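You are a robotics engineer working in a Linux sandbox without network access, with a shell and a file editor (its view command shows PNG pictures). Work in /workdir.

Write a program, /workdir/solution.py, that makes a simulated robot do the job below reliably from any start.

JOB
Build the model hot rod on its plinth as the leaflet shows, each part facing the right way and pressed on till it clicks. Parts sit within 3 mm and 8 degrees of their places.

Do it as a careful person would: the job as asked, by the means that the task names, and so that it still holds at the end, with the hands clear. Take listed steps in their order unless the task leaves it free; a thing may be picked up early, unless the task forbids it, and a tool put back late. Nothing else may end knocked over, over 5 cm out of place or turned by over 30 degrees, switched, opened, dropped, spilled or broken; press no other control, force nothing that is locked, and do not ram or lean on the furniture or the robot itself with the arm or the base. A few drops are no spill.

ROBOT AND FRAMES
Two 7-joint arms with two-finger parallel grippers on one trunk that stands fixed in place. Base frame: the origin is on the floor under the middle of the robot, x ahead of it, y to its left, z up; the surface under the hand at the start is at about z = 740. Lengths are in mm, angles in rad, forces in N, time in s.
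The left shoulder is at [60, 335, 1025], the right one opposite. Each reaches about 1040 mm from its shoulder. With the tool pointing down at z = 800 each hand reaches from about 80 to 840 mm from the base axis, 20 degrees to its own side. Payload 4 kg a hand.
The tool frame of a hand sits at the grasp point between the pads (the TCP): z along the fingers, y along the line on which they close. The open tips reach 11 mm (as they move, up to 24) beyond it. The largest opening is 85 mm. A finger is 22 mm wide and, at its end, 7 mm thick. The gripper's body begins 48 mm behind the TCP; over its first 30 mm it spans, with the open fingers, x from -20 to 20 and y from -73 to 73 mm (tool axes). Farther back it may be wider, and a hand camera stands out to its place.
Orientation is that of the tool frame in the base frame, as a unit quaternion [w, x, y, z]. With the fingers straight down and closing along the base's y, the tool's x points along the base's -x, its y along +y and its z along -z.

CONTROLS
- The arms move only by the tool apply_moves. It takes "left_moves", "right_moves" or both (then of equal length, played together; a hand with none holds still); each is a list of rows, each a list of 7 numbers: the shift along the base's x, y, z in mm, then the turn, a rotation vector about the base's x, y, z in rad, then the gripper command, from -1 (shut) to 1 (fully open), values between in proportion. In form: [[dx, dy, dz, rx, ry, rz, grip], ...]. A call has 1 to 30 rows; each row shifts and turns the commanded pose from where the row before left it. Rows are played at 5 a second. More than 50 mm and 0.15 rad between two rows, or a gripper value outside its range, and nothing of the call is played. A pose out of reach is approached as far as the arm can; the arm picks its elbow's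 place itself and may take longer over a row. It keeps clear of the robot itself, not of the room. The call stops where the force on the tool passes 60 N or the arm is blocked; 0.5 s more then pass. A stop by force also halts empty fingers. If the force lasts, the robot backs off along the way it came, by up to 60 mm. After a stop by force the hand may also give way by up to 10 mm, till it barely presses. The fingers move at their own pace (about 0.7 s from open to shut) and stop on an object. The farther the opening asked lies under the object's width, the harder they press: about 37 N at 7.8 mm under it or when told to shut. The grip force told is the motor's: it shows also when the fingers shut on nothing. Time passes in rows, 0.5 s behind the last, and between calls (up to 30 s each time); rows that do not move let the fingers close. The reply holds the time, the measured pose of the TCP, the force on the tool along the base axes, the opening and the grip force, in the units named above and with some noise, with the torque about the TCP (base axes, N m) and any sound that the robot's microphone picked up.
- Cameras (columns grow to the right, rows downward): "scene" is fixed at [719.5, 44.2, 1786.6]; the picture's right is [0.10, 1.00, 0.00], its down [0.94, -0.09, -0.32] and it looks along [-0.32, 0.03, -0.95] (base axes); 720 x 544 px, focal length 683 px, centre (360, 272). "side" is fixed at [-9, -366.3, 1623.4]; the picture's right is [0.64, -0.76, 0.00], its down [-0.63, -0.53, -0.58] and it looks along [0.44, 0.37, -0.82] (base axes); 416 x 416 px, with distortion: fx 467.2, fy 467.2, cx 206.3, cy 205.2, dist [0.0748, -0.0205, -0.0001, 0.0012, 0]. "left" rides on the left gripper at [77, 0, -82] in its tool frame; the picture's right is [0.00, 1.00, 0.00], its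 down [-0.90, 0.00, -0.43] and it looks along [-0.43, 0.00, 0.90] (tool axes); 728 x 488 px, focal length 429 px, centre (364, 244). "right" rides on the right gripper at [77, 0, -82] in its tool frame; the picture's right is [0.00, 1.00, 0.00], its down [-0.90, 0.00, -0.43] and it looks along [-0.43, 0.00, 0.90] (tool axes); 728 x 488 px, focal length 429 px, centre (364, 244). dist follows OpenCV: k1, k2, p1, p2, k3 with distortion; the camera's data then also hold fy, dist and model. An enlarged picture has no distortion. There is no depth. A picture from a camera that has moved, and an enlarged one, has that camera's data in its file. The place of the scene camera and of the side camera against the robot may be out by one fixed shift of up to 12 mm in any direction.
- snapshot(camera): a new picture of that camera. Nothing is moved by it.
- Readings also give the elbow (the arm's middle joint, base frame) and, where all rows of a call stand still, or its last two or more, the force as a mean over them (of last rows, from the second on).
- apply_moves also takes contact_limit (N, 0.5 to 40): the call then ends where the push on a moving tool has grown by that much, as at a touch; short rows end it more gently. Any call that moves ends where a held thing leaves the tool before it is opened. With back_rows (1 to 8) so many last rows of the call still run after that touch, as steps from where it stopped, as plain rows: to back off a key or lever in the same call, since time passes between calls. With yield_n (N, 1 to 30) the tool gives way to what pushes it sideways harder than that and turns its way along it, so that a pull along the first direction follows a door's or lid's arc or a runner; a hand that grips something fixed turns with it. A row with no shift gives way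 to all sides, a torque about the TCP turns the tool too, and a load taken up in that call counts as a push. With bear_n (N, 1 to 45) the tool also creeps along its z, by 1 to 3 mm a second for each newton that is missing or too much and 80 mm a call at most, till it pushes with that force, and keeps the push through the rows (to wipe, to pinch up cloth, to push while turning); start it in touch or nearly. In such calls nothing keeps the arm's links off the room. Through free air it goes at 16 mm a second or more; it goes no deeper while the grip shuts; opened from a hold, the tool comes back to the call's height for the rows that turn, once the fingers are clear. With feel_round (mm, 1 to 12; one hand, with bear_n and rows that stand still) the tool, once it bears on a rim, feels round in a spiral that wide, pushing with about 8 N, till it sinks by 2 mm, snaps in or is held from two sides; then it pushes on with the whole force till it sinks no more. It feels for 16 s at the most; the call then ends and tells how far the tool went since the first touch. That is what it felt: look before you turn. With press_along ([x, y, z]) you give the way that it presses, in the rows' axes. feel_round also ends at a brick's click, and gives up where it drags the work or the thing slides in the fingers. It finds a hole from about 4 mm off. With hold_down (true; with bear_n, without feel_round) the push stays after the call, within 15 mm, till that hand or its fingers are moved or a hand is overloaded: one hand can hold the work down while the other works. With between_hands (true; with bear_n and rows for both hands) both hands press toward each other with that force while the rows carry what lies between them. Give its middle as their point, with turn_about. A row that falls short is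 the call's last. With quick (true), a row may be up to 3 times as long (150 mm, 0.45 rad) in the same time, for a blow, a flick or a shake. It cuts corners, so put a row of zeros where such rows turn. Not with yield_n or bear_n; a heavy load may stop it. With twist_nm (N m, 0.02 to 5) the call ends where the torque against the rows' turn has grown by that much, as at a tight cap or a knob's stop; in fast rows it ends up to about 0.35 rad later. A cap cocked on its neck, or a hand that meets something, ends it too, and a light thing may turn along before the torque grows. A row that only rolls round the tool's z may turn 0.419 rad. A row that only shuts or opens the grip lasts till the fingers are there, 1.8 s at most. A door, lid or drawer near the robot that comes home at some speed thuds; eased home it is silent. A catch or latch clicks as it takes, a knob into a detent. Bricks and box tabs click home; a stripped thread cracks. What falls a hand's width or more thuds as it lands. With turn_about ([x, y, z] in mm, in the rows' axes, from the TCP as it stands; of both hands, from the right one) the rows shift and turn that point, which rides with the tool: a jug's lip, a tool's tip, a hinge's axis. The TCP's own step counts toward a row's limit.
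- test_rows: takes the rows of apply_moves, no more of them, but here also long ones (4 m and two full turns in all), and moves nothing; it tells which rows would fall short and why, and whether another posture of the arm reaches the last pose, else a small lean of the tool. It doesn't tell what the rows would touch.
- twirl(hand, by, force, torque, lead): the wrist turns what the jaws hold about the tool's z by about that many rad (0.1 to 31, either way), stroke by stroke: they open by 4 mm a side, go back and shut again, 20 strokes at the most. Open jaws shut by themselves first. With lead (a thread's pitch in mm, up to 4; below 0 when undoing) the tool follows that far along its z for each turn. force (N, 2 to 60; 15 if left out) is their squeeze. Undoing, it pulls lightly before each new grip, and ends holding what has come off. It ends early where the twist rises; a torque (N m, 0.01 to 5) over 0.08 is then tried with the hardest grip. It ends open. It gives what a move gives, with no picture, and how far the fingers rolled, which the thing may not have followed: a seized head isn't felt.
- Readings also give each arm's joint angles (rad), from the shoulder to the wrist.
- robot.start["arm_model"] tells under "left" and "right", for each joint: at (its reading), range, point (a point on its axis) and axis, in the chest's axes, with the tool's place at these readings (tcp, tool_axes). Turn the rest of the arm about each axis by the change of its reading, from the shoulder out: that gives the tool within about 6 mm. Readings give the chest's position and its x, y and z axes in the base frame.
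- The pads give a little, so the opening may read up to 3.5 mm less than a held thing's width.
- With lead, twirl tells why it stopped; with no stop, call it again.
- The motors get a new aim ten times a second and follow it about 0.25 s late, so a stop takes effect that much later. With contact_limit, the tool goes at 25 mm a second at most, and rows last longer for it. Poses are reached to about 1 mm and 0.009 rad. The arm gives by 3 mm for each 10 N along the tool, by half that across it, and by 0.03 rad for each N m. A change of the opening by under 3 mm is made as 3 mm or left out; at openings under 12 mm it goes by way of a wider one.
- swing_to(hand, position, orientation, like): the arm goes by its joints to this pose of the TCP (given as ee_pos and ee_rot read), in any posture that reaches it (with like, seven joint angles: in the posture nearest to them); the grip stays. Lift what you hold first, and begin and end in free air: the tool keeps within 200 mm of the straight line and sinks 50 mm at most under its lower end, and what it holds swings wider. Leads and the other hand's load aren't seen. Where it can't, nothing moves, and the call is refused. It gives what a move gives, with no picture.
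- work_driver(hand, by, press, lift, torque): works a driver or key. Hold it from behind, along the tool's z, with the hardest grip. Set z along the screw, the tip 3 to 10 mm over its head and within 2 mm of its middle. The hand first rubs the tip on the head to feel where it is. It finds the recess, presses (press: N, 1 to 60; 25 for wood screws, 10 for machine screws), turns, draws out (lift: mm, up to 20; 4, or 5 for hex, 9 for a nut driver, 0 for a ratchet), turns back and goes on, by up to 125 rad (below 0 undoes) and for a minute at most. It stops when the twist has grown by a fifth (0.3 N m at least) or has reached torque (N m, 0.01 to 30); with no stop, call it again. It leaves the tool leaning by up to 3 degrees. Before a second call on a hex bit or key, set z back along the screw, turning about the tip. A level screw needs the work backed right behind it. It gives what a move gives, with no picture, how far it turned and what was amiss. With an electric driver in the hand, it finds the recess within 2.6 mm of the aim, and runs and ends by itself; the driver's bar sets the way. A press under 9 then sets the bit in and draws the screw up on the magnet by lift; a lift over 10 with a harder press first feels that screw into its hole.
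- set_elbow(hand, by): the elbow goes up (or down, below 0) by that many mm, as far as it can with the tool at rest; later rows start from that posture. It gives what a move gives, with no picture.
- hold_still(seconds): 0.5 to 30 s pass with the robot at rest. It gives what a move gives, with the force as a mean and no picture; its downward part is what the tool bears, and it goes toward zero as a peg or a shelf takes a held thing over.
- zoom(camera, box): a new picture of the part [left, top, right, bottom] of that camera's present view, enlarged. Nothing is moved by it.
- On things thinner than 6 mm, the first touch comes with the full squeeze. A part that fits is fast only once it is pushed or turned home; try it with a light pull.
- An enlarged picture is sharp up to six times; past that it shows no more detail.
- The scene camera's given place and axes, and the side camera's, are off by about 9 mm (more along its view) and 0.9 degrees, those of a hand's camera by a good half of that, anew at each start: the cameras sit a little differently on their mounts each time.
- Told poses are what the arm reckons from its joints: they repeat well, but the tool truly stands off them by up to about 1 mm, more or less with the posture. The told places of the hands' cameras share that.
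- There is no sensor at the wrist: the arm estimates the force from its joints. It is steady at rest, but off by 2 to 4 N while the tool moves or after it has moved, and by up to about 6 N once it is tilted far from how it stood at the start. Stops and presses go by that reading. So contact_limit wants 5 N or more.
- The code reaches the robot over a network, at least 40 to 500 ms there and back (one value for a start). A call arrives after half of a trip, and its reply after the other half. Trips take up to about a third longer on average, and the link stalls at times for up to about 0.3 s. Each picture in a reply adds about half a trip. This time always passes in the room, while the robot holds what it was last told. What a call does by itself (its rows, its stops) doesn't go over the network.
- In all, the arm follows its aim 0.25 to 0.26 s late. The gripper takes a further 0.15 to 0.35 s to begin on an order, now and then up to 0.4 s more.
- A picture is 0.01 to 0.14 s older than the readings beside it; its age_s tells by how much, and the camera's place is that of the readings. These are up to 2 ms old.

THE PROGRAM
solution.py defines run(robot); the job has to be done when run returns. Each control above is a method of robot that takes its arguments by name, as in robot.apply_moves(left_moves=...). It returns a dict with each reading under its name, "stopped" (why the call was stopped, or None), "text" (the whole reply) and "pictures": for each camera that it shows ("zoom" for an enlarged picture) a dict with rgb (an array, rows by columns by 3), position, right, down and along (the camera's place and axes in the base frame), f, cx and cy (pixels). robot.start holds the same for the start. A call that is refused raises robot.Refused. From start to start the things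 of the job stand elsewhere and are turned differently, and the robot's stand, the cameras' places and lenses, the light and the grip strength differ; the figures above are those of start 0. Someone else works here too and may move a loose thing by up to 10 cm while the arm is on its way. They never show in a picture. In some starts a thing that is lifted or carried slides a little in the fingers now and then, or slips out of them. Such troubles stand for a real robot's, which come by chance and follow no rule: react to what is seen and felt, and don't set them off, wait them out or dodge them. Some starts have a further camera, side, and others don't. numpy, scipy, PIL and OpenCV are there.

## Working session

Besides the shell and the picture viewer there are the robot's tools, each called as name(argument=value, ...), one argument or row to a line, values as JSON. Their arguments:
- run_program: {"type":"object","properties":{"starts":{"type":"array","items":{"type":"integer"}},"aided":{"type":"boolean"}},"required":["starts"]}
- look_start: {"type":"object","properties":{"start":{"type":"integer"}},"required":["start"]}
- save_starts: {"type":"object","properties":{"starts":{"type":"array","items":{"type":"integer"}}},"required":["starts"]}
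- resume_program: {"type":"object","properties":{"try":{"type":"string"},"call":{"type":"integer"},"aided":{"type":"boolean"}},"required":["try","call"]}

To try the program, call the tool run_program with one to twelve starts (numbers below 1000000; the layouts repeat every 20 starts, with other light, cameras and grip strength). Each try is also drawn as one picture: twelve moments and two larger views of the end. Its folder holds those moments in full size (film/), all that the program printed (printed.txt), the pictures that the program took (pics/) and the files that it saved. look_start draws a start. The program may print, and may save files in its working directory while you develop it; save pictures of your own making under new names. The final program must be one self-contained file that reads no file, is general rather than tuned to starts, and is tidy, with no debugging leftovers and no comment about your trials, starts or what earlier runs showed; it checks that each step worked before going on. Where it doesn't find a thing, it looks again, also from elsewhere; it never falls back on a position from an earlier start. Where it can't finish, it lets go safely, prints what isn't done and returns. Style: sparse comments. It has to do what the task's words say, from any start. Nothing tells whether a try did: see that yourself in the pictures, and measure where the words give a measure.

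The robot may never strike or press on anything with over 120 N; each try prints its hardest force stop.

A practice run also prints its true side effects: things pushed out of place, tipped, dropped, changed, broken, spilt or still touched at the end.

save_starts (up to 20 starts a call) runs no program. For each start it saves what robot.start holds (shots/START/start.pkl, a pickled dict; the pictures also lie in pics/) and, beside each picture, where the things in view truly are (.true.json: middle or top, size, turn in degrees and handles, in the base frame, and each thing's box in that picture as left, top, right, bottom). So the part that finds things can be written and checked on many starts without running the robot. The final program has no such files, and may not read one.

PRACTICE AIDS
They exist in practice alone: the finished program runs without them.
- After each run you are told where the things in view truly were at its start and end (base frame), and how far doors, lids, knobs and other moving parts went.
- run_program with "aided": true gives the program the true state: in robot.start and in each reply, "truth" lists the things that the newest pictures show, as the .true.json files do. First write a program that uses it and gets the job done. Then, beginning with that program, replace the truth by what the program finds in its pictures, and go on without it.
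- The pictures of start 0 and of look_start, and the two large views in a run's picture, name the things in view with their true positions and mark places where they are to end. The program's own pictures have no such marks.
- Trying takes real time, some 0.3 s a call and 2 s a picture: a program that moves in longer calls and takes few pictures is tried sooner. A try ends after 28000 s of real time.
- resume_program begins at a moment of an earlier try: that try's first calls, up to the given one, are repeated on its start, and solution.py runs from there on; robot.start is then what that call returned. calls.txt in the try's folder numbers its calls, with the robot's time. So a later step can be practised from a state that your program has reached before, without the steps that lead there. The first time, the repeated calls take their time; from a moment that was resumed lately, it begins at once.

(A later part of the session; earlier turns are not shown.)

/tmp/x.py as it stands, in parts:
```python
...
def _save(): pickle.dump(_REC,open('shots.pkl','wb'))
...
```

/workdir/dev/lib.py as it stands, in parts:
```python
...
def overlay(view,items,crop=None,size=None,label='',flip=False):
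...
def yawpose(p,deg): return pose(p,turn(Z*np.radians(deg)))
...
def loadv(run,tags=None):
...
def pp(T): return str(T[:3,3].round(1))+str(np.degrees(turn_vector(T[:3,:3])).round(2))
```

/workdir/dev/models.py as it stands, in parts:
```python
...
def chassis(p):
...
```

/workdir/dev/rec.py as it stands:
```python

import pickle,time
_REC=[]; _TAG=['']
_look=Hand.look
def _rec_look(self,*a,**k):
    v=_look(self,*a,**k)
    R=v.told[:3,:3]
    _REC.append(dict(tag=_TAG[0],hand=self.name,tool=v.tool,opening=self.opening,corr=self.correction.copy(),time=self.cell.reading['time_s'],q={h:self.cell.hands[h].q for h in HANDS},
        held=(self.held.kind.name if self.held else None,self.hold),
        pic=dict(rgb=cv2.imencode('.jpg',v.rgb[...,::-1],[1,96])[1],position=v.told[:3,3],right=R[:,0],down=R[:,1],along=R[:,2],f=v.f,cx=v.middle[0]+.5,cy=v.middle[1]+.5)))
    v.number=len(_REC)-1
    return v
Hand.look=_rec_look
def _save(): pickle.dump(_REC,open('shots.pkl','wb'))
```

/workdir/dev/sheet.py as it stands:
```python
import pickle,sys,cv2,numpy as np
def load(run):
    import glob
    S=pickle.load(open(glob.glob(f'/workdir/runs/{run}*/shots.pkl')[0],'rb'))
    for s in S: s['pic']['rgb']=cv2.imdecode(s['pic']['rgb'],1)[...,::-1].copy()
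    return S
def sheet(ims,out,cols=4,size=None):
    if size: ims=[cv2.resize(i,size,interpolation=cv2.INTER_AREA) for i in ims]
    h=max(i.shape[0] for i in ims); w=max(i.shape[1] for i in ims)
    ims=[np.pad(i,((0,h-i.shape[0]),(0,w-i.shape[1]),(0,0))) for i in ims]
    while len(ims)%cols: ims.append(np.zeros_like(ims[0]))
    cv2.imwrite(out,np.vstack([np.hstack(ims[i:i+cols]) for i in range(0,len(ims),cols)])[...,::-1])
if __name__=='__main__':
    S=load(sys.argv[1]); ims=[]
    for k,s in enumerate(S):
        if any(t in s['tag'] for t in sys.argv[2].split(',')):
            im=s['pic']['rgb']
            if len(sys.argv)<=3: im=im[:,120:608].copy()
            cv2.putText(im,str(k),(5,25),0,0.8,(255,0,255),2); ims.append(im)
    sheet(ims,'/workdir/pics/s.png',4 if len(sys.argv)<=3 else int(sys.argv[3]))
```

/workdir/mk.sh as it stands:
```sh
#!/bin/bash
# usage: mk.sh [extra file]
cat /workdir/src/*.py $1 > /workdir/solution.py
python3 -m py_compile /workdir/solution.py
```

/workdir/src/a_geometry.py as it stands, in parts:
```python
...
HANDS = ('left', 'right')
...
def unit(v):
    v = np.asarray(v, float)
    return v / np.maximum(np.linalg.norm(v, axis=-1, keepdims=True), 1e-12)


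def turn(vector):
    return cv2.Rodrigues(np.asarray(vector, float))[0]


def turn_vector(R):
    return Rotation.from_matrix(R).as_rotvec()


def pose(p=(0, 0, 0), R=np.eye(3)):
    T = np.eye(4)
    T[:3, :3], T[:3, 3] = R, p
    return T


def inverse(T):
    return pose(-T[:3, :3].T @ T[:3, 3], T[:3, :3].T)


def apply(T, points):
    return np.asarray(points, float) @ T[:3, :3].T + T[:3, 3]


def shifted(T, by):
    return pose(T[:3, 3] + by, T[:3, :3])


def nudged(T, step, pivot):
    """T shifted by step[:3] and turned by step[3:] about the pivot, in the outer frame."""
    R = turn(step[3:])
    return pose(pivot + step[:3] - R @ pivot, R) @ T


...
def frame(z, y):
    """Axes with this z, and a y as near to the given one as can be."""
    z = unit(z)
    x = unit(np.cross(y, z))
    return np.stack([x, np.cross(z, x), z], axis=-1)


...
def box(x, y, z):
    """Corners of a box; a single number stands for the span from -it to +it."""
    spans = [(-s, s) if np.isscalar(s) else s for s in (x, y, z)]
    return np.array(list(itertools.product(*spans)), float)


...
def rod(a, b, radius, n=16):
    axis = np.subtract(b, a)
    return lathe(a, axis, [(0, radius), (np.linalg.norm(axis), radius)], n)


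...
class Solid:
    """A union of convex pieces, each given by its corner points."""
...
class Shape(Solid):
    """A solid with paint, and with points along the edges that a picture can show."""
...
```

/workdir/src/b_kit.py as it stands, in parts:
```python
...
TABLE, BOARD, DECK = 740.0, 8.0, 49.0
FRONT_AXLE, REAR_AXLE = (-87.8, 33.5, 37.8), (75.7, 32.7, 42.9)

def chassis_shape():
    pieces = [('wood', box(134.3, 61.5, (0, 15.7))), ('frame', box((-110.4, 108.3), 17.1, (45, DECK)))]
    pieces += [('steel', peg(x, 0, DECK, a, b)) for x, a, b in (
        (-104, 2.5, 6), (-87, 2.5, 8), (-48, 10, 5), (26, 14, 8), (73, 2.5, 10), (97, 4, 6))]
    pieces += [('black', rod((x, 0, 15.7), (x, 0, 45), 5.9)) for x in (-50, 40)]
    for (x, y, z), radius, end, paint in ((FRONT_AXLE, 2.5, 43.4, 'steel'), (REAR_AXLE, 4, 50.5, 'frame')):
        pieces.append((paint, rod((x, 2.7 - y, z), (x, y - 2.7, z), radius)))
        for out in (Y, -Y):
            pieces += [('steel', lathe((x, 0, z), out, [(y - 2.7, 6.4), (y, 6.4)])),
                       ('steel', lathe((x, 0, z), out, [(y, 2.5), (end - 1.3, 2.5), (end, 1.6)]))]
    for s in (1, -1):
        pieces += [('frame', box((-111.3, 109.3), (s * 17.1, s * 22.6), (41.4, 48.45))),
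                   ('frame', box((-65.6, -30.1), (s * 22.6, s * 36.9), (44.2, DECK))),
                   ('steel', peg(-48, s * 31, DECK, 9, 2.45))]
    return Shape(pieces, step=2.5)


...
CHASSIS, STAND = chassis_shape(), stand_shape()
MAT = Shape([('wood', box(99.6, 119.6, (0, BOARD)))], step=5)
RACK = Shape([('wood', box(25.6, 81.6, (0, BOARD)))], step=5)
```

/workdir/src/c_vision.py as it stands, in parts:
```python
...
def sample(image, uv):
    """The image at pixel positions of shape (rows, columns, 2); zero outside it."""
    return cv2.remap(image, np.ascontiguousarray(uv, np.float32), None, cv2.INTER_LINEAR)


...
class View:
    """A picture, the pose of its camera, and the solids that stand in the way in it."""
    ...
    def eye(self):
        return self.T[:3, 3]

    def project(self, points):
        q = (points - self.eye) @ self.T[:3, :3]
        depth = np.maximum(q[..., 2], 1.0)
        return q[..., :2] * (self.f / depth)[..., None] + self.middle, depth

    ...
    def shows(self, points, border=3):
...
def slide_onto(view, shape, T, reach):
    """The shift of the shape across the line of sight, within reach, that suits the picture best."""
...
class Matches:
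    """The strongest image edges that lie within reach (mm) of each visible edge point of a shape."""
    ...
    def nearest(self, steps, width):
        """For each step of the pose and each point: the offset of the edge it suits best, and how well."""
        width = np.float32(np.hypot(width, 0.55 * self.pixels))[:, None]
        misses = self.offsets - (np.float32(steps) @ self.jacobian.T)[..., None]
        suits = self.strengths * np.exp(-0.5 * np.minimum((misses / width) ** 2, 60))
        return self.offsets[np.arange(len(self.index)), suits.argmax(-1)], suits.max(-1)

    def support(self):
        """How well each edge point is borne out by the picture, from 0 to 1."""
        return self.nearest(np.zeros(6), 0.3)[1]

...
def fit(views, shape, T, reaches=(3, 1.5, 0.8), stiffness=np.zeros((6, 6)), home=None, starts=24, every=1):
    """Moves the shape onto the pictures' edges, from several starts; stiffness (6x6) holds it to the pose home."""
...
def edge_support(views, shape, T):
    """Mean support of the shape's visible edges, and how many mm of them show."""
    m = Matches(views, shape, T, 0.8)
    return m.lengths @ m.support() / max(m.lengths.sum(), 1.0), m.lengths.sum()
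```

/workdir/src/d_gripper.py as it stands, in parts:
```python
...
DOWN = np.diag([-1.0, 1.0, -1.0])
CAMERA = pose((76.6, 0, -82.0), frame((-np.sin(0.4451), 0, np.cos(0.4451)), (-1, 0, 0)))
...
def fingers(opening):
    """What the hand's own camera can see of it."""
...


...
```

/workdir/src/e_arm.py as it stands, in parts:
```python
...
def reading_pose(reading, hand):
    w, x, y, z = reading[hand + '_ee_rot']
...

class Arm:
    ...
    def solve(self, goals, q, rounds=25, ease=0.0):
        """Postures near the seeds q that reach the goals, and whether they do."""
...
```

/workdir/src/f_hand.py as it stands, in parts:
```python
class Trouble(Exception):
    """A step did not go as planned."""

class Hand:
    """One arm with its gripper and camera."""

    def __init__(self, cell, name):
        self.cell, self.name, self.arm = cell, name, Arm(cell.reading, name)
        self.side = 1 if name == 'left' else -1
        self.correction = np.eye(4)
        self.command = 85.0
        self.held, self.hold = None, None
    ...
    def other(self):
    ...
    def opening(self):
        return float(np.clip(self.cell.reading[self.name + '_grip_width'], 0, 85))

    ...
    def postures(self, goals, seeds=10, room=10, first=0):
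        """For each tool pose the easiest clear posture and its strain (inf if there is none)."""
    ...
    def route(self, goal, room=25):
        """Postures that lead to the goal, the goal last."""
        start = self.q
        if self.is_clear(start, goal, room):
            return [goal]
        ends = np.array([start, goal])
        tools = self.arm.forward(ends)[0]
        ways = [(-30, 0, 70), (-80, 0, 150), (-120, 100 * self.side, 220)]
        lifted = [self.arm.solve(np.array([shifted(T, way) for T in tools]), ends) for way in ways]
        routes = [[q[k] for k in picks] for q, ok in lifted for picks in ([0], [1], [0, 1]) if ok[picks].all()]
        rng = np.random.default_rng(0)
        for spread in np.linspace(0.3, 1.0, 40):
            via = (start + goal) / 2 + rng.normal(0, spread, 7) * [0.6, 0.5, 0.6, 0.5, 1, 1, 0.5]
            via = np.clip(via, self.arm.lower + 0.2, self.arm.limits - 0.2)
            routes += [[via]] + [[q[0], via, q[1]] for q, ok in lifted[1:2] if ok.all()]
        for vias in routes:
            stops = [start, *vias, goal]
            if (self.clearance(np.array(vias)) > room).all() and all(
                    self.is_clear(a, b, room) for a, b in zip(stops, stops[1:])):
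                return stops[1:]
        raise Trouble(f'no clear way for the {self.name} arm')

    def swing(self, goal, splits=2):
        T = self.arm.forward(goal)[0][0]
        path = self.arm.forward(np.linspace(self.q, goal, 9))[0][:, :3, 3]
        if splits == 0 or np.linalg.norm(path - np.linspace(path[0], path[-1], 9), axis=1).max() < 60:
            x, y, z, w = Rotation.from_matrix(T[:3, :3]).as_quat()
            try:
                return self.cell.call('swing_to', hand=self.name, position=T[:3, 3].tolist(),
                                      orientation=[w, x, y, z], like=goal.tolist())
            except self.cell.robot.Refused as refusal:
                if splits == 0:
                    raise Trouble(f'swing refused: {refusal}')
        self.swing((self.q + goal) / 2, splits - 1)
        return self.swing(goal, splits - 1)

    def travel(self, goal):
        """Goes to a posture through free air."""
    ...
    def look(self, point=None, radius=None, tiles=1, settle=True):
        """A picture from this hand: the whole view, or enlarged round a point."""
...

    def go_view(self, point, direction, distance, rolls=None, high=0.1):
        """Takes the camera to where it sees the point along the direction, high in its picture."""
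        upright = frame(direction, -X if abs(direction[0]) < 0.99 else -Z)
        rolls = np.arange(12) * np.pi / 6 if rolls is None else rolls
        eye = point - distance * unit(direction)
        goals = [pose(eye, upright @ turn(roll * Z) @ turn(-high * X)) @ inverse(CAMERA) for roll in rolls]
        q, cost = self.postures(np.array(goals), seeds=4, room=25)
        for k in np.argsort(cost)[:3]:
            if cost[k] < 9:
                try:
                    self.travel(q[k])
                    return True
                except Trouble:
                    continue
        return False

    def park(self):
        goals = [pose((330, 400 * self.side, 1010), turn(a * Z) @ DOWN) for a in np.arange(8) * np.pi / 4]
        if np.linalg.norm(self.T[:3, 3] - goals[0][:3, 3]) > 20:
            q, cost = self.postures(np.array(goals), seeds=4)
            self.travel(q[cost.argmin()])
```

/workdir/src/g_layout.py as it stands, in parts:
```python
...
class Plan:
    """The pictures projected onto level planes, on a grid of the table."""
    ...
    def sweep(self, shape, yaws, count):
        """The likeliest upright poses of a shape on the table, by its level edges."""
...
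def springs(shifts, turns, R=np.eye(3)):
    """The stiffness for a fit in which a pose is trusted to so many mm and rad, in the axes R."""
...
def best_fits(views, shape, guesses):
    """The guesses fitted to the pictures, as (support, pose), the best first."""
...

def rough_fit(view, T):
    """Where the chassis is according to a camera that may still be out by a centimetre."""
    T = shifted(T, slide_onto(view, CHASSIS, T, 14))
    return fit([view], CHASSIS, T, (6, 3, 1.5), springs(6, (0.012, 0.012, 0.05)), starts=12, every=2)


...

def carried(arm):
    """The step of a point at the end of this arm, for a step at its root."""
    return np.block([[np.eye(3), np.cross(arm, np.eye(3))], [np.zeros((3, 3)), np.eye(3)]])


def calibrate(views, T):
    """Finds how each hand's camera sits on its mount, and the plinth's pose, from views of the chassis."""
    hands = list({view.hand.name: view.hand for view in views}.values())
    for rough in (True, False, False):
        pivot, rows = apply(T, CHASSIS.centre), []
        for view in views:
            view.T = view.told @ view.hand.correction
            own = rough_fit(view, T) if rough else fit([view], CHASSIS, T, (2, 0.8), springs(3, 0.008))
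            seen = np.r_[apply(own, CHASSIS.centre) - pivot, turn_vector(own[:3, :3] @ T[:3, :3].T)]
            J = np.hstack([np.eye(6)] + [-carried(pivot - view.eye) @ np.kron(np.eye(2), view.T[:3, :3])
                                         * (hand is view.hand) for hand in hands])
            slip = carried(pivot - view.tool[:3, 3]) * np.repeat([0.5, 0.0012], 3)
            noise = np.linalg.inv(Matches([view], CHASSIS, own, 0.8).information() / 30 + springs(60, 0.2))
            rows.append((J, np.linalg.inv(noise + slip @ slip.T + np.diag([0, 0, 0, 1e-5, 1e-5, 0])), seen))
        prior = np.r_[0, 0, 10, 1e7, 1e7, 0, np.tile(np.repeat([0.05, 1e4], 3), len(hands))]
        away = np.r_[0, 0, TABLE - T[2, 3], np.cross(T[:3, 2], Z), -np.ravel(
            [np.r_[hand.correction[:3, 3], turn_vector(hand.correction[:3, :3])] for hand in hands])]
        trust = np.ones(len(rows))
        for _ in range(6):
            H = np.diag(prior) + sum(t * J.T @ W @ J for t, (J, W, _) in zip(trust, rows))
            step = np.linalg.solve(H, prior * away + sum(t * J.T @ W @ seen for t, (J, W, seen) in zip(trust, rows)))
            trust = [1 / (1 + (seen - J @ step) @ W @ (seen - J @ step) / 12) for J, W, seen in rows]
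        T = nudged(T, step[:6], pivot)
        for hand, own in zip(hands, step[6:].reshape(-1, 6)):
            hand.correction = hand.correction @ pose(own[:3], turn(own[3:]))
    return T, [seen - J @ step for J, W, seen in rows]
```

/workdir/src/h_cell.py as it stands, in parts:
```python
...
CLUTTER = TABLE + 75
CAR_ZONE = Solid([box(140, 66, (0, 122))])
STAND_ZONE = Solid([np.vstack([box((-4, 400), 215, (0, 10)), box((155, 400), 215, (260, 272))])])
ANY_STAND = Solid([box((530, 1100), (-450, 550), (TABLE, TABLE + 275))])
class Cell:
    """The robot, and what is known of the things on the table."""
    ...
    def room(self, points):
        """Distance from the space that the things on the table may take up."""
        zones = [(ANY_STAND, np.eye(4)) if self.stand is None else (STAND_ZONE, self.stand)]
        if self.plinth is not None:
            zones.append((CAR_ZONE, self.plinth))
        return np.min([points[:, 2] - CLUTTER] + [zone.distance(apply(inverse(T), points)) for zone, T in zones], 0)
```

```bash
cd /workdir; cat > dev/pfit.py <<'EOF'
from lib import *
exec(open('/workdir/dev/models.py').read())
def nodes(fn,p):
    P,O=fn(p); return np.vstack([q for _,q in P]+list(O))
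def pfit(fn,p,groups,reaches,fixed=(),sig_view=(0.4,0.003),prior=1.0,step=1.0,p0=None,quiet=False):
    """groups: list of dict(T, views=[[View..] per arm pose]); each arm pose gets a small free offset"""
    fn(p); keys=[k for k in p if k not in fixed]; p0=p0 or dict(p)
    for reach in reaches:
        sh=Shape(*fn(p),step=step); N0=nodes(fn,p)
        dN=np.array([(nodes(fn,{**p,k:p[k]+0.01})-N0)/0.01 for k in keys]).reshape(len(keys),len(N0),3)
        a,b,t=sh.anchors; dP=dN[:,a]*(1-t[:,None])+dN[:,b]*t[:,None]
        n=len(keys)+sum(6+6*len(g['views']) for g in groups); H=np.eye(n)*1e-3; G=np.zeros(n); at=len(keys)
        H[np.arange(at),np.arange(at)]+=prior; G[:at]+=prior*np.array([p0[k]-p[k] for k in keys])
        sup=[]
        for g in groups:
            ga=at; at+=6; T=g['T']; piv=apply(T,sh.centre); g.setdefault('off',np.zeros((len(g['views']),6)))
            for j,vs in enumerate(g['views']):
                idx=np.r_[np.arange(len(keys)),ga+np.arange(6),at+np.arange(6)]
                m=Matches(vs,sh,nudged(T,g['off'][j],piv),reach); J6=m.jacobian
                if len(m.index):
                    o,s=m.nearest(np.zeros(6),0.4*reach)
                    J=np.c_[np.einsum('knj,nj->nk',dP[:,m.index],m.ways@T[:3,:3]),J6,J6]; w=m.lengths*s*np.minimum(1,(0.25/m.pixels)**2)
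                    H[np.ix_(idx,idx)]+=(J.T*w)@J; G[idx]+=J.T@(w*o); sup.append(m.support().mean())
                s=np.repeat((1.5/np.array(sig_view))**2,3); H[idx[-6:],idx[-6:]]+=s; G[idx[-6:]]-=s*g['off'][j]; at+=6
        d=np.linalg.solve(H,G); at=len(keys)
        for k,x in zip(keys,d): p[k]+=x
        for g in groups:
            g['T']=nudged(g['T'],d[at:at+6],apply(g['T'],sh.centre)); at+=6
            g['off']+=d[at:at+6*len(g['views'])].reshape(-1,6); at+=6*len(g['views'])
    sd=np.sqrt(np.diag(np.linalg.inv(H)))[:len(keys)]
    if not quiet: print(fn.__name__,'sup %.2f'%np.mean(sup),' '.join(f'{k}={p[k]:.2f}'+('?' if s>0.4 else '') for k,s in zip(keys,sd)))
    return Shape(*fn(p),step=step)
def corr(x): return pose(x[:3],turn(x[3:]/100))
def oldviews(run,C,pred=lambda k,s:True):
    out=[]
    for k,s in enumerate(load(run)):
        if not pred(k,s): continue
        v=View(s['pic'],C[s['hand']]); v.tool=reading_pose(s['state'],s['hand']); v.tag=s['tag']; v.number=k; v.name=s['hand']
        v.blockers=[(fingers(min(85,round(s['state'][s['hand']+'_grip_width']))),v.tool)]; out.append(v)
    return out
C0={'left':pose((-2.2,0.2,-5.7),turn(np.radians([.2,-.27,-.06]))),'right':pose((8.4,2,2.2),turn(np.radians([-.08,.55,.12])))}
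def bypose(V):
    G=[]
    for v in V:
        if G and np.linalg.norm(G[-1][0].eye-v.eye)<3: G[-1].append(v)
        else: G.append([v])
    return G
EOF
cat > /tmp/t.py <<'EOF'
import sys; sys.path.insert(0,'/workdir/dev')
from pfit import *
groups=[]
for run,T in (('010_start0',yawpose((520,70,740),-90)),('010_start6',yawpose((364,14,740),-42.5))):
    V,H=loadv(run)
    C=[v for v in V if v.tag=='cal' and (v.size[0]>800)]
    T,sl=calibrate(C,T)
    for v in C: v.T=v.told@v.hand.correction
    groups.append(dict(T=T,views=[[v] for v in C],off=np.array(sl)))
G=bypose(oldviews('005',C0,lambda k,s:k<64)); T=yawpose((520.3,70.3,740),-90.1); off=[]
for vs in G:
    T1=fit(vs,CHASSIS,shifted(T,slide_onto(vs[0],CHASSIS,T,8)),(3,1.5,.8),springs(3,.008)); off.append(np.r_[apply(T1,CHASSIS.centre)-apply(T,CHASSIS.centre),turn_vector(T1[:3,:3]@T[:3,:3].T)])
print(np.array(off)*[1,1,1,1e3,1e3,1e3],[len(g) for g in G])
groups.append(dict(T=T,views=G,off=np.array(off)))
p=pickle.load(open('dev/chassis.pkl','rb')); p=p if isinstance(p,dict) else p[0]
p['fc0']=31.5;p['fc1']=34.3
sh=pfit(chassis,p,groups,(1.2,1.2,1,1,.8,.8,.8,.6,.6,.6),fixed=('zd',),sig_view=(.6,.004),step=2)
print([pp(g['T']) for g in groups])
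ims=[]
g=groups[2]
for j in (1,4,6):
    T1=nudged(g['T'],g['off'][j],apply(g['T'],sh.centre))
    ims+=[overlay(v,[(sh,T1)]) for v in g['views'][j][1:5:3]]
sheet(ims,'pics/s.png',2)
pickle.dump(p,open('dev/chassis2.pkl','wb'))
EOF
python3 /tmp/t.py
```

```text
[[ 1.45  0.99 -0.67  2.42 -5.75  0.57]
 [ 1.25  0.74 -0.11  1.85 -2.76  0.38]
 [ 1.52  0.58 -0.27  1.47 -4.09  1.47]
 [ 1.13  0.34  0.13 -2.31 -4.65  0.08]
 [ 0.32  0.25  0.3  -0.03  1.28 -0.55]
 [ 1.37  0.19 -0.54  0.62 -1.3   0.68]
 [ 1.24  0.59 -0.02  3.27  3.07  3.74]
 [-0.2   0.21 -0.51  1.06  1.71  0.57]
 [-0.59  0.36  0.44  1.17 -8.07  0.99]
 [-0.68  0.2   0.51  2.64 -3.06  1.24]
 [-0.89  0.88  0.98  3.29 -4.49  1.58]
 [-1.16  0.31  0.24  2.98 -1.   -0.04]
 [-0.95  0.06 -0.    2.89 -0.58  0.88]
 [-0.98  0.17  0.47  0.84  2.32  0.84]
 [-0.79  0.02  0.06  2.09 -1.13 -0.05]] [4, 4, 4, 4, 4, 4, 4, 4, 4, 8, 4, 4, 4, 4, 4]
chassis sup 0.63 px=134.43 py=61.56 pz=15.47 dx0=-110.53 dx1=108.52 dy=17.13 rx0=-111.64 rx1=109.57 ry=22.66 rz0=40.99 rz1=48.24 ex0=-65.77 ex1=-30.17 ey=36.89 ez0=43.73 ez1=48.75 exx=-48.09 exy=31.09 exa=9.06 exb=2.42 fx=-87.87 fz=37.67 fc0=32.91 cr=6.34 fc1=33.29 sr=2.24 fe=43.62 st=1.12? sr2=2.29 rx=76.07 rz=42.69 rc0=30.15 rc1=32.86 re=50.68 far=2.49 rar=4.09 p0=-49.95 pr=5.86 p1=39.98 lax=-104.04 laa=2.53 lab=6.05 rax=-87.05 raa=2.54 rab=8.06 enx=-48.06 ena=10.05 enb=5.02 box=26.04 boa=14.04 bob=8.05 rox=73.07 roa=2.54 rob=10.08 tax=97.07 taa=4.05 tab=6.07
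['[520.5  71.  739.7][ -0.     0.13 -89.92]', '[363.8  14.  740. ][ -0.03   0.02 -42.41]', '[520.3  70.8 740.1][ -0.01   0.2  -90.02]']
```

View /workdir/pics/s.png

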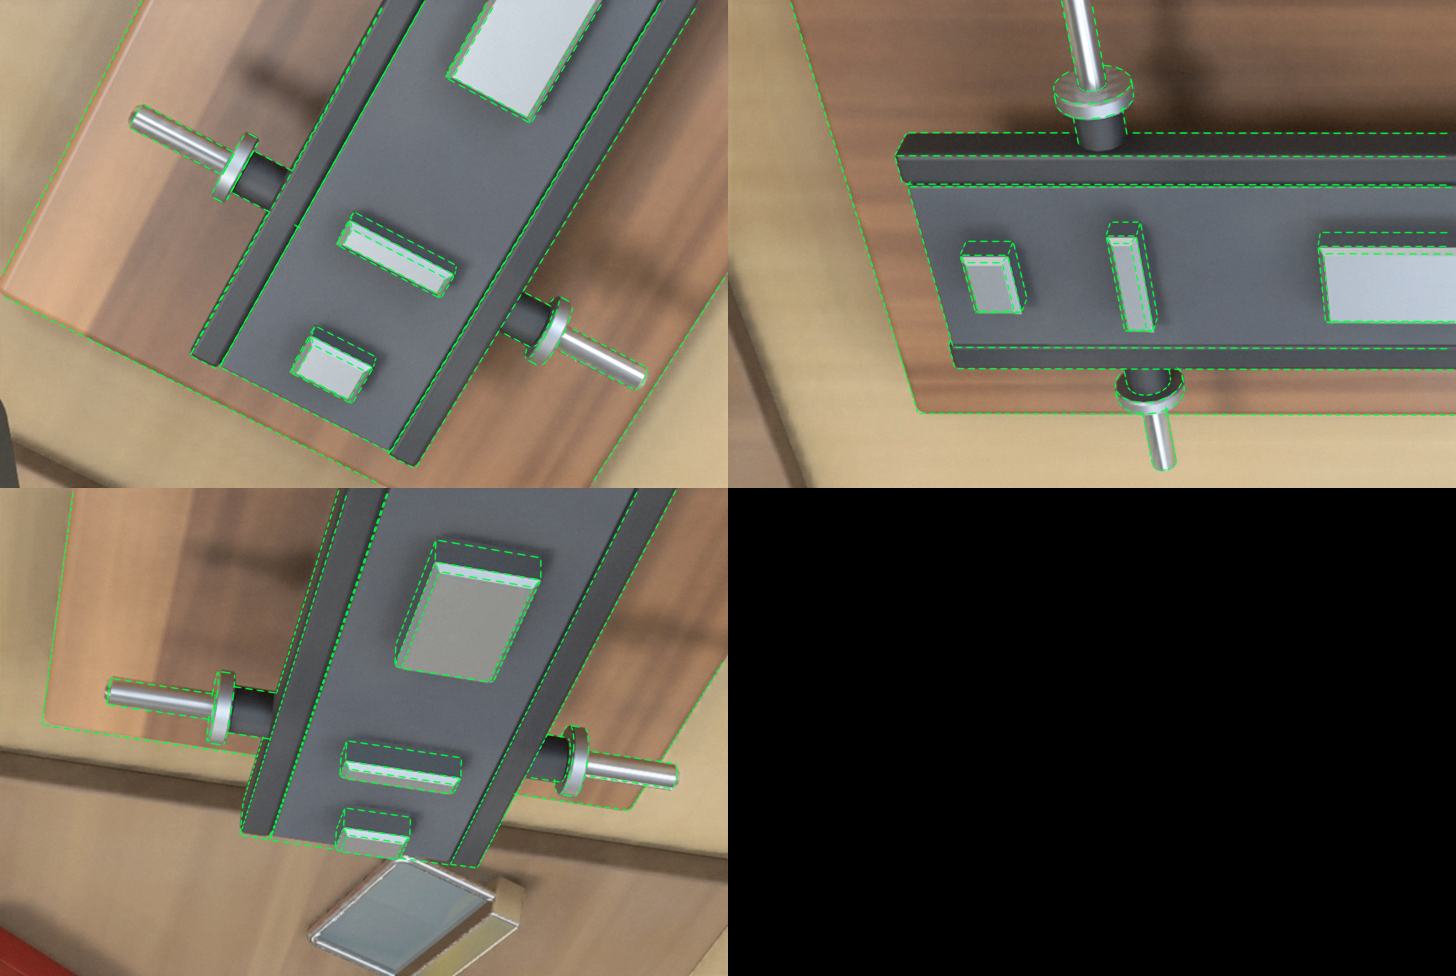

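```bash
cd /workdir; cat >> dev/lib.py <<'EOF'
def ortho(v,T,O,U,V,ur,vr,k=8,grid=5,label=''):
    u=np.arange(ur[0],ur[1],1/k); w=np.arange(vr[1],vr[0],-1/k)
    P=np.array(O,float)+u[None,:,None]*np.array(U,float)+w[:,None,None]*np.array(V,float)
    im=sample(v.rgb,v.project(apply(T,P))[0]); im=(255*(im/255.)**0.8).astype('u1'); g=im.copy()
    for a in np.arange(np.ceil(ur[0]/grid)*grid,ur[1],grid):
        x=int(round((a-ur[0])*k)); cv2.line(g,(x,0),(x,9999),(0,255,255),1)
    for a in np.arange(np.ceil(vr[0]/grid)*grid,vr[1],grid):
        y=int(round((vr[1]-a)*k)); cv2.line(g,(0,y),(9999,y),(0,255,255),1)
    im=cv2.addWeighted(im,0.7,g,0.3,0)
    for a in np.arange(np.ceil(ur[0]/grid/2)*grid*2,ur[1],grid*2): cv2.putText(im,f'{a:.0f}',(int((a-ur[0])*k)-8,12),0,0.4,(255,255,0),1)
    for a in np.arange(np.ceil(vr[0]/grid/2)*grid*2,vr[1],grid*2): cv2.putText(im,f'{a:.0f}',(0,int((vr[1]-a)*k)+4),0,0.4,(255,255,0),1)
    cv2.putText(im,label,(30,im.shape[0]-6),0,0.5,(255,0,255),1)
    return im
EOF
cat > /tmp/t.py <<'EOF'
import sys; sys.path.insert(0,'/workdir/dev')
from pfit import *
G=bypose(oldviews('005',C0,lambda k,s:k<64)); T=yawpose((520.3,70.3,740),-90.1); c=[]
for vs in G:
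    T1=fit(vs,CHASSIS,shifted(T,slide_onto(vs[0],CHASSIS,T,8)),(3,1.5,.8),springs(3,.008))
    for v in vs[1:]:
      for s in (1,-1):
        P=apply(T1,[(-88,36*s,38)])
        if v.shows(P,60)[0]:
            e=apply(inverse(T1),v.eye)-(-88,33*s,38); c.append((abs(unit(e)[1]),v.project(P)[1][0]/v.f,v,T1,s,unit(e)))
c.sort(key=lambda x:x[0]+x[1])
sheet([ortho(v,T1,(-88,0,38),s*Y,unit(np.cross(e,Y)),(20,50),(-10,10),14,2,str(e.round(2))) for _,_,v,T1,s,e in c[:6]],'pics/s.png',3)
EOF
python3 /tmp/t.py
```

```text
(no output)
```

View /workdir/pics/s.png

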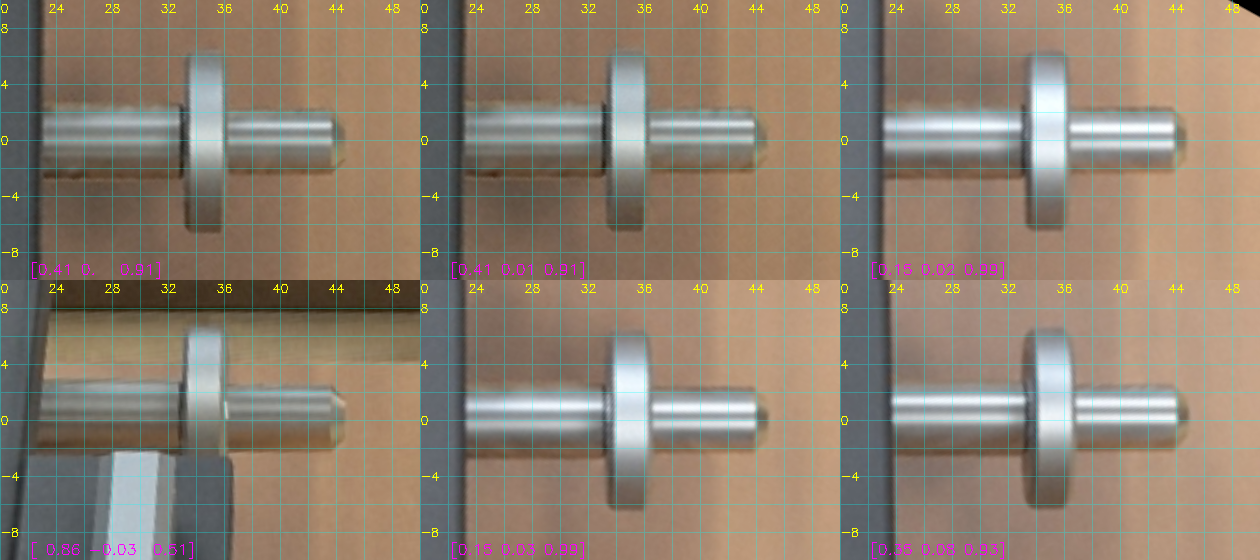

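```bash
cd /workdir; python3 - <<'EOF'
def sub(f,a,b):
    s=open(f).read(); assert a in s,(f,a); open(f,'w').write(s.replace(a,b))
f='src/b_kit.py'
sub(f,"(-87.8, 33.5, 37.8), (75.7, 32.7, 42.9)","(-88, 36, 37.9), (76, 33, 42.9)")
sub(f,"box(134.3, 61.5, (0, 15.7))), ('frame', box((-110.4, 108.3), 17.1, (45, DECK)))","box(134.5, 61.6, (0, 15.6))), ('frame', box((-110.5, 108.5), 17.1, (45, DECK)))")
sub(f,"rod((x, 0, 15.7)","rod((x, 0, 15.6)")
sub(f,"(FRONT_AXLE, 2.5, 43.4, 'steel'), (REAR_AXLE, 4, 50.5, 'frame')","(FRONT_AXLE, 2.6, 44.7, 'steel'), (REAR_AXLE, 4.1, 51.5, 'frame')")
sub(f,"[(y, 2.5), (end - 1.3, 2.5), (end, 1.6)]","[(y, 2.25), (end - 0.9, 2.25), (end, 1.35)]")
sub(f,"box((-111.3, 109.3), (s * 17.1, s * 22.6), (41.4, 48.45))","box((-111.6, 109.6), (s * 17.1, s * 22.65), (41.1, 48.35))")
sub(f,"box((-65.6, -30.1), (s * 22.6, s * 36.9), (44.2, DECK))","box((-65.8, -30.2), (s * 22.65, s * 36.9), (43.9, DECK))")
f='src/g_layout.py'
s=open(f).read(); a=s.index('def rough_fit'); b=s.index('def carried')
s=s[:a]+'''def rough_fit(view, shape, T):
    """Where a shape is according to a camera that may still be out by a centimetre."""
    T = shifted(T, slide_onto(view, shape, T, 14))
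    return fit([view], shape, T, (6, 3, 1.5), springs(6, (0.012, 0.012, 0.05)), starts=12, every=2)


def share_shown(view, shape, T):
    return view.shows(apply(T, shape.edge_points[::10])).mean()


def rough_support(views, shape, T):
    found = [edge_support([view], shape, rough_fit(view, shape, T))
             for view in views if share_shown(view, shape, T) > 0.3]
    return sum(s * length for s, length in found) / (sum(length for _, length in found) + 300)


'''+s[b:]
s=s.replace("rough_fit(view, T) if","rough_fit(view, CHASSIS, T) if")
open(f,'w').write(s)
sub('src/f_hand.py','''    def go_view(self, point, direction, distance, rolls=None, high=0.1):
        """Takes the camera to where it sees the point along the direction, high in its picture."""
        upright = frame(direction, -X if abs(direction[0]) < 0.99 else -Z)
        rolls = np.arange(12) * np.pi / 6 if rolls is None else rolls
        eye = point - distance * unit(direction)
        goals = [pose(eye, upright @ turn(roll * Z) @ turn(-high * X)) @ inverse(CAMERA) for roll in rolls]
        q, cost = self.postures(np.array(goals), seeds=4, room=25)
        for k in np.argsort(cost)[:3]:
            if cost[k] < 9:
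                try:
                    self.travel(q[k])
                    return True
                except Trouble:
                    continue
        return False
''','''    def go_any(self, goals):
        """Travels to the easiest of these tool poses, if there is one."""
        q, cost = self.postures(np.array(goals), seeds=5, room=25)
        for k in np.argsort(cost)[:3]:
            if cost[k] < 9:
                try:
                    self.travel(q[k])
                    return True
                except NoWay:
                    continue
        return False

    def go_view(self, point, direction, distance, rolls=(0, 0.4, -0.4, np.pi), high=0.1):
        """Takes the camera to where it sees the point along the direction, high in its picture."""
        eye, axes = point - distance * unit(direction), frame(direction, X)
        return self.go_any([pose(eye, axes @ turn(roll * Z) @ turn(-high * X)) @ inverse(CAMERA) for roll in rolls])
''')
sub('src/f_hand.py','''class Hand:''','''class NoWay(Trouble):
    """An arm cannot get to where it is wanted."""


class Hand:''')
sub('src/f_hand.py',"raise Trouble(f'no clear way","raise NoWay(f'no clear way")
sub('src/f_hand.py',"raise Trouble(f'swing refused","raise NoWay(f'swing refused")
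sub('src/f_hand.py','''        goals = [pose((330, 400 * self.side, 1010), turn(a * Z) @ DOWN) for a in np.arange(8) * np.pi / 4]
        if np.linalg.norm(self.T[:3, 3] - goals[0][:3, 3]) > 20:
            q, cost = self.postures(np.array(goals), seeds=4)
            self.travel(q[cost.argmin()])
''','''        place = np.array([300, 450 * self.side, 1030])
        if np.linalg.norm(self.T[:3, 3] - place) > 20:
            self.go_any([pose(place, turn(a * Z) @ DOWN) for a in np.arange(8) * np.pi / 4])
''')
f='src/h_cell.py'
sub(f,"CAR_ZONE = Solid([box(140, 66, (0, 122))])\n","CAR_ZONE = Solid([box(135, 62, (0, 122))])\n")
sub(f,"        if self.plinth is not None:\n","        if any(part.mounted for part in self.parts):\n")
EOF
cat > src/i_survey.py <<'EOF'


# ---------------------------------------------------------------- getting to know the table

def slanted(tilt, bearing):
    """The direction that leans from straight down by tilt toward the bearing."""
    return np.array([np.sin(tilt) * np.cos(bearing), np.sin(tilt) * np.sin(bearing), -np.cos(tilt)])


def overview(cell, by):
    views = []
    for hand in cell.hands.values():
        for x, y, direction in ((540, 60, (0.5, -0.2 * hand.side, -1)), (450, 310, (0.35, 0, -1))):
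            if hand.go_view(np.array([x, 40 + y * hand.side, TABLE]) + by, direction, 480):
                views.append(hand.look())
    return views


def find_layout(cell):
    """Finds the plinth, the leaflet's stand and the boards, and calibrates the hand cameras."""
    views = [hand.look(settle=False) for hand in cell.hands.values()]
    for by in ((0, 0, 0), (-90, 0, 0), (60, 0, 30)):
        views += overview(cell, by)
        plan, found = Plan(views), []
        for shape, yaws, count in ((CHASSIS, np.arange(0, 360, 4), 5), (STAND, np.arange(-30, 31, 3), 4)):
            guesses = plan.sweep(shape, np.radians(yaws), count)
            found.append(max(((rough_support(views, shape, T), T) for T in guesses), key=lambda f: f[0]))
        print([round(f[0], 2) for f in found])
        if found[0][0] > 0.42 and found[1][0] > 0.3:
            break
    plinth, cell.stand = found[0][1], found[1][1]
    close = []
    for hand in list(cell.hands.values())[::-1]:
        hand.other.park()
        middle = apply(plinth, (0, 0, 45))
        for yaw, tilt, height in ((0, 0.15, 190), (1.4, 0, 105), (0, -0.2, 110), (-1.4, 0, 180)):
            axes = [turn(-tilt * Y) @ turn((yaw + a) * Z) @ DOWN for a in (0, 0.3, -0.3)]
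            if hand.go_any([pose(middle - R @ (77 - 0.38 * (height + 82), 0, height), R) for R in axes]):
                close.append(hand.look(middle, 110, tiles=2))
    cell.plinth = calibrate(close + [v for v in views if share_shown(v, CHASSIS, plinth) > 0.7], plinth)[0]
    for view in views:
        view.T = view.told @ view.hand.correction
    cell.stand = best_fits(views, STAND, [cell.stand])[0][1]
    for view in views:
        view.blockers += [(STAND, cell.stand), (CHASSIS, cell.plinth)]
    plan = Plan(views)
    for shape, yaws in ((MAT, np.arange(-9, 10, 3)), (RACK, np.arange(-36, 37, 4))):
        found = best_fits(views, shape, plan.sweep(shape, np.radians(yaws), 6))
        print([(round(s, 2), T[:2, 3].round().tolist()) for s, T in found])
        for side in (1, -1):
            cell.boards += [(shape, T) for _, T in found if (T[1, 3] - cell.plinth[1, 3]) * side > 0][:1]
        for view in views:
            view.blockers += cell.boards


def look_over(hand, point, radius, distance):
    """Enlarged views of a patch of the table from several sides."""
    hand.other.park()
    views = []
    for tilt, bearing in ((0.5, 1.3), (0.5, 0), (0.5, -1.3), (0.1, np.pi)):
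        if hand.go_view(point, slanted(tilt, bearing * hand.side), distance):
            views.append(hand.look(point, radius, tiles=2 if radius > 100 else 1))
    return views
EOF
cat > dev/x1.py <<'EOF'
def run(robot):
    t0=time.time(); c=Cell(robot); _TAG[0]='lay'
    find_layout(c)
    pp=lambda T:str(T[:3,3].round(1))+str(np.degrees(turn_vector(T[:3,:3])).round(1))
    print(pp(c.plinth),pp(c.stand),[pp(h.correction) for h in c.hands.values()],len(_REC),'real %.0f'%(time.time()-t0))
    for h in c.hands.values():
        M=[T for s,T in c.boards if s is MAT and (T[1,3]-40)*h.side>0][0]
        _TAG[0]='mat'; V=look_over(h,apply(M,(-25,0,15)),200,460)
    _save(); pickle.dump(dict(plinth=c.plinth,stand=c.stand,boards=[(s is MAT,T) for s,T in c.boards],corr={h:c.hands[h].correction for h in HANDS}),open('lay.pkl','wb')); print(len(_REC),'real %.0f'%(time.time()-t0))
EOF
cat dev/rec.py dev/x1.py > /tmp/x.py; ./mk.sh /tmp/x.py
```

```text
(no output)
```

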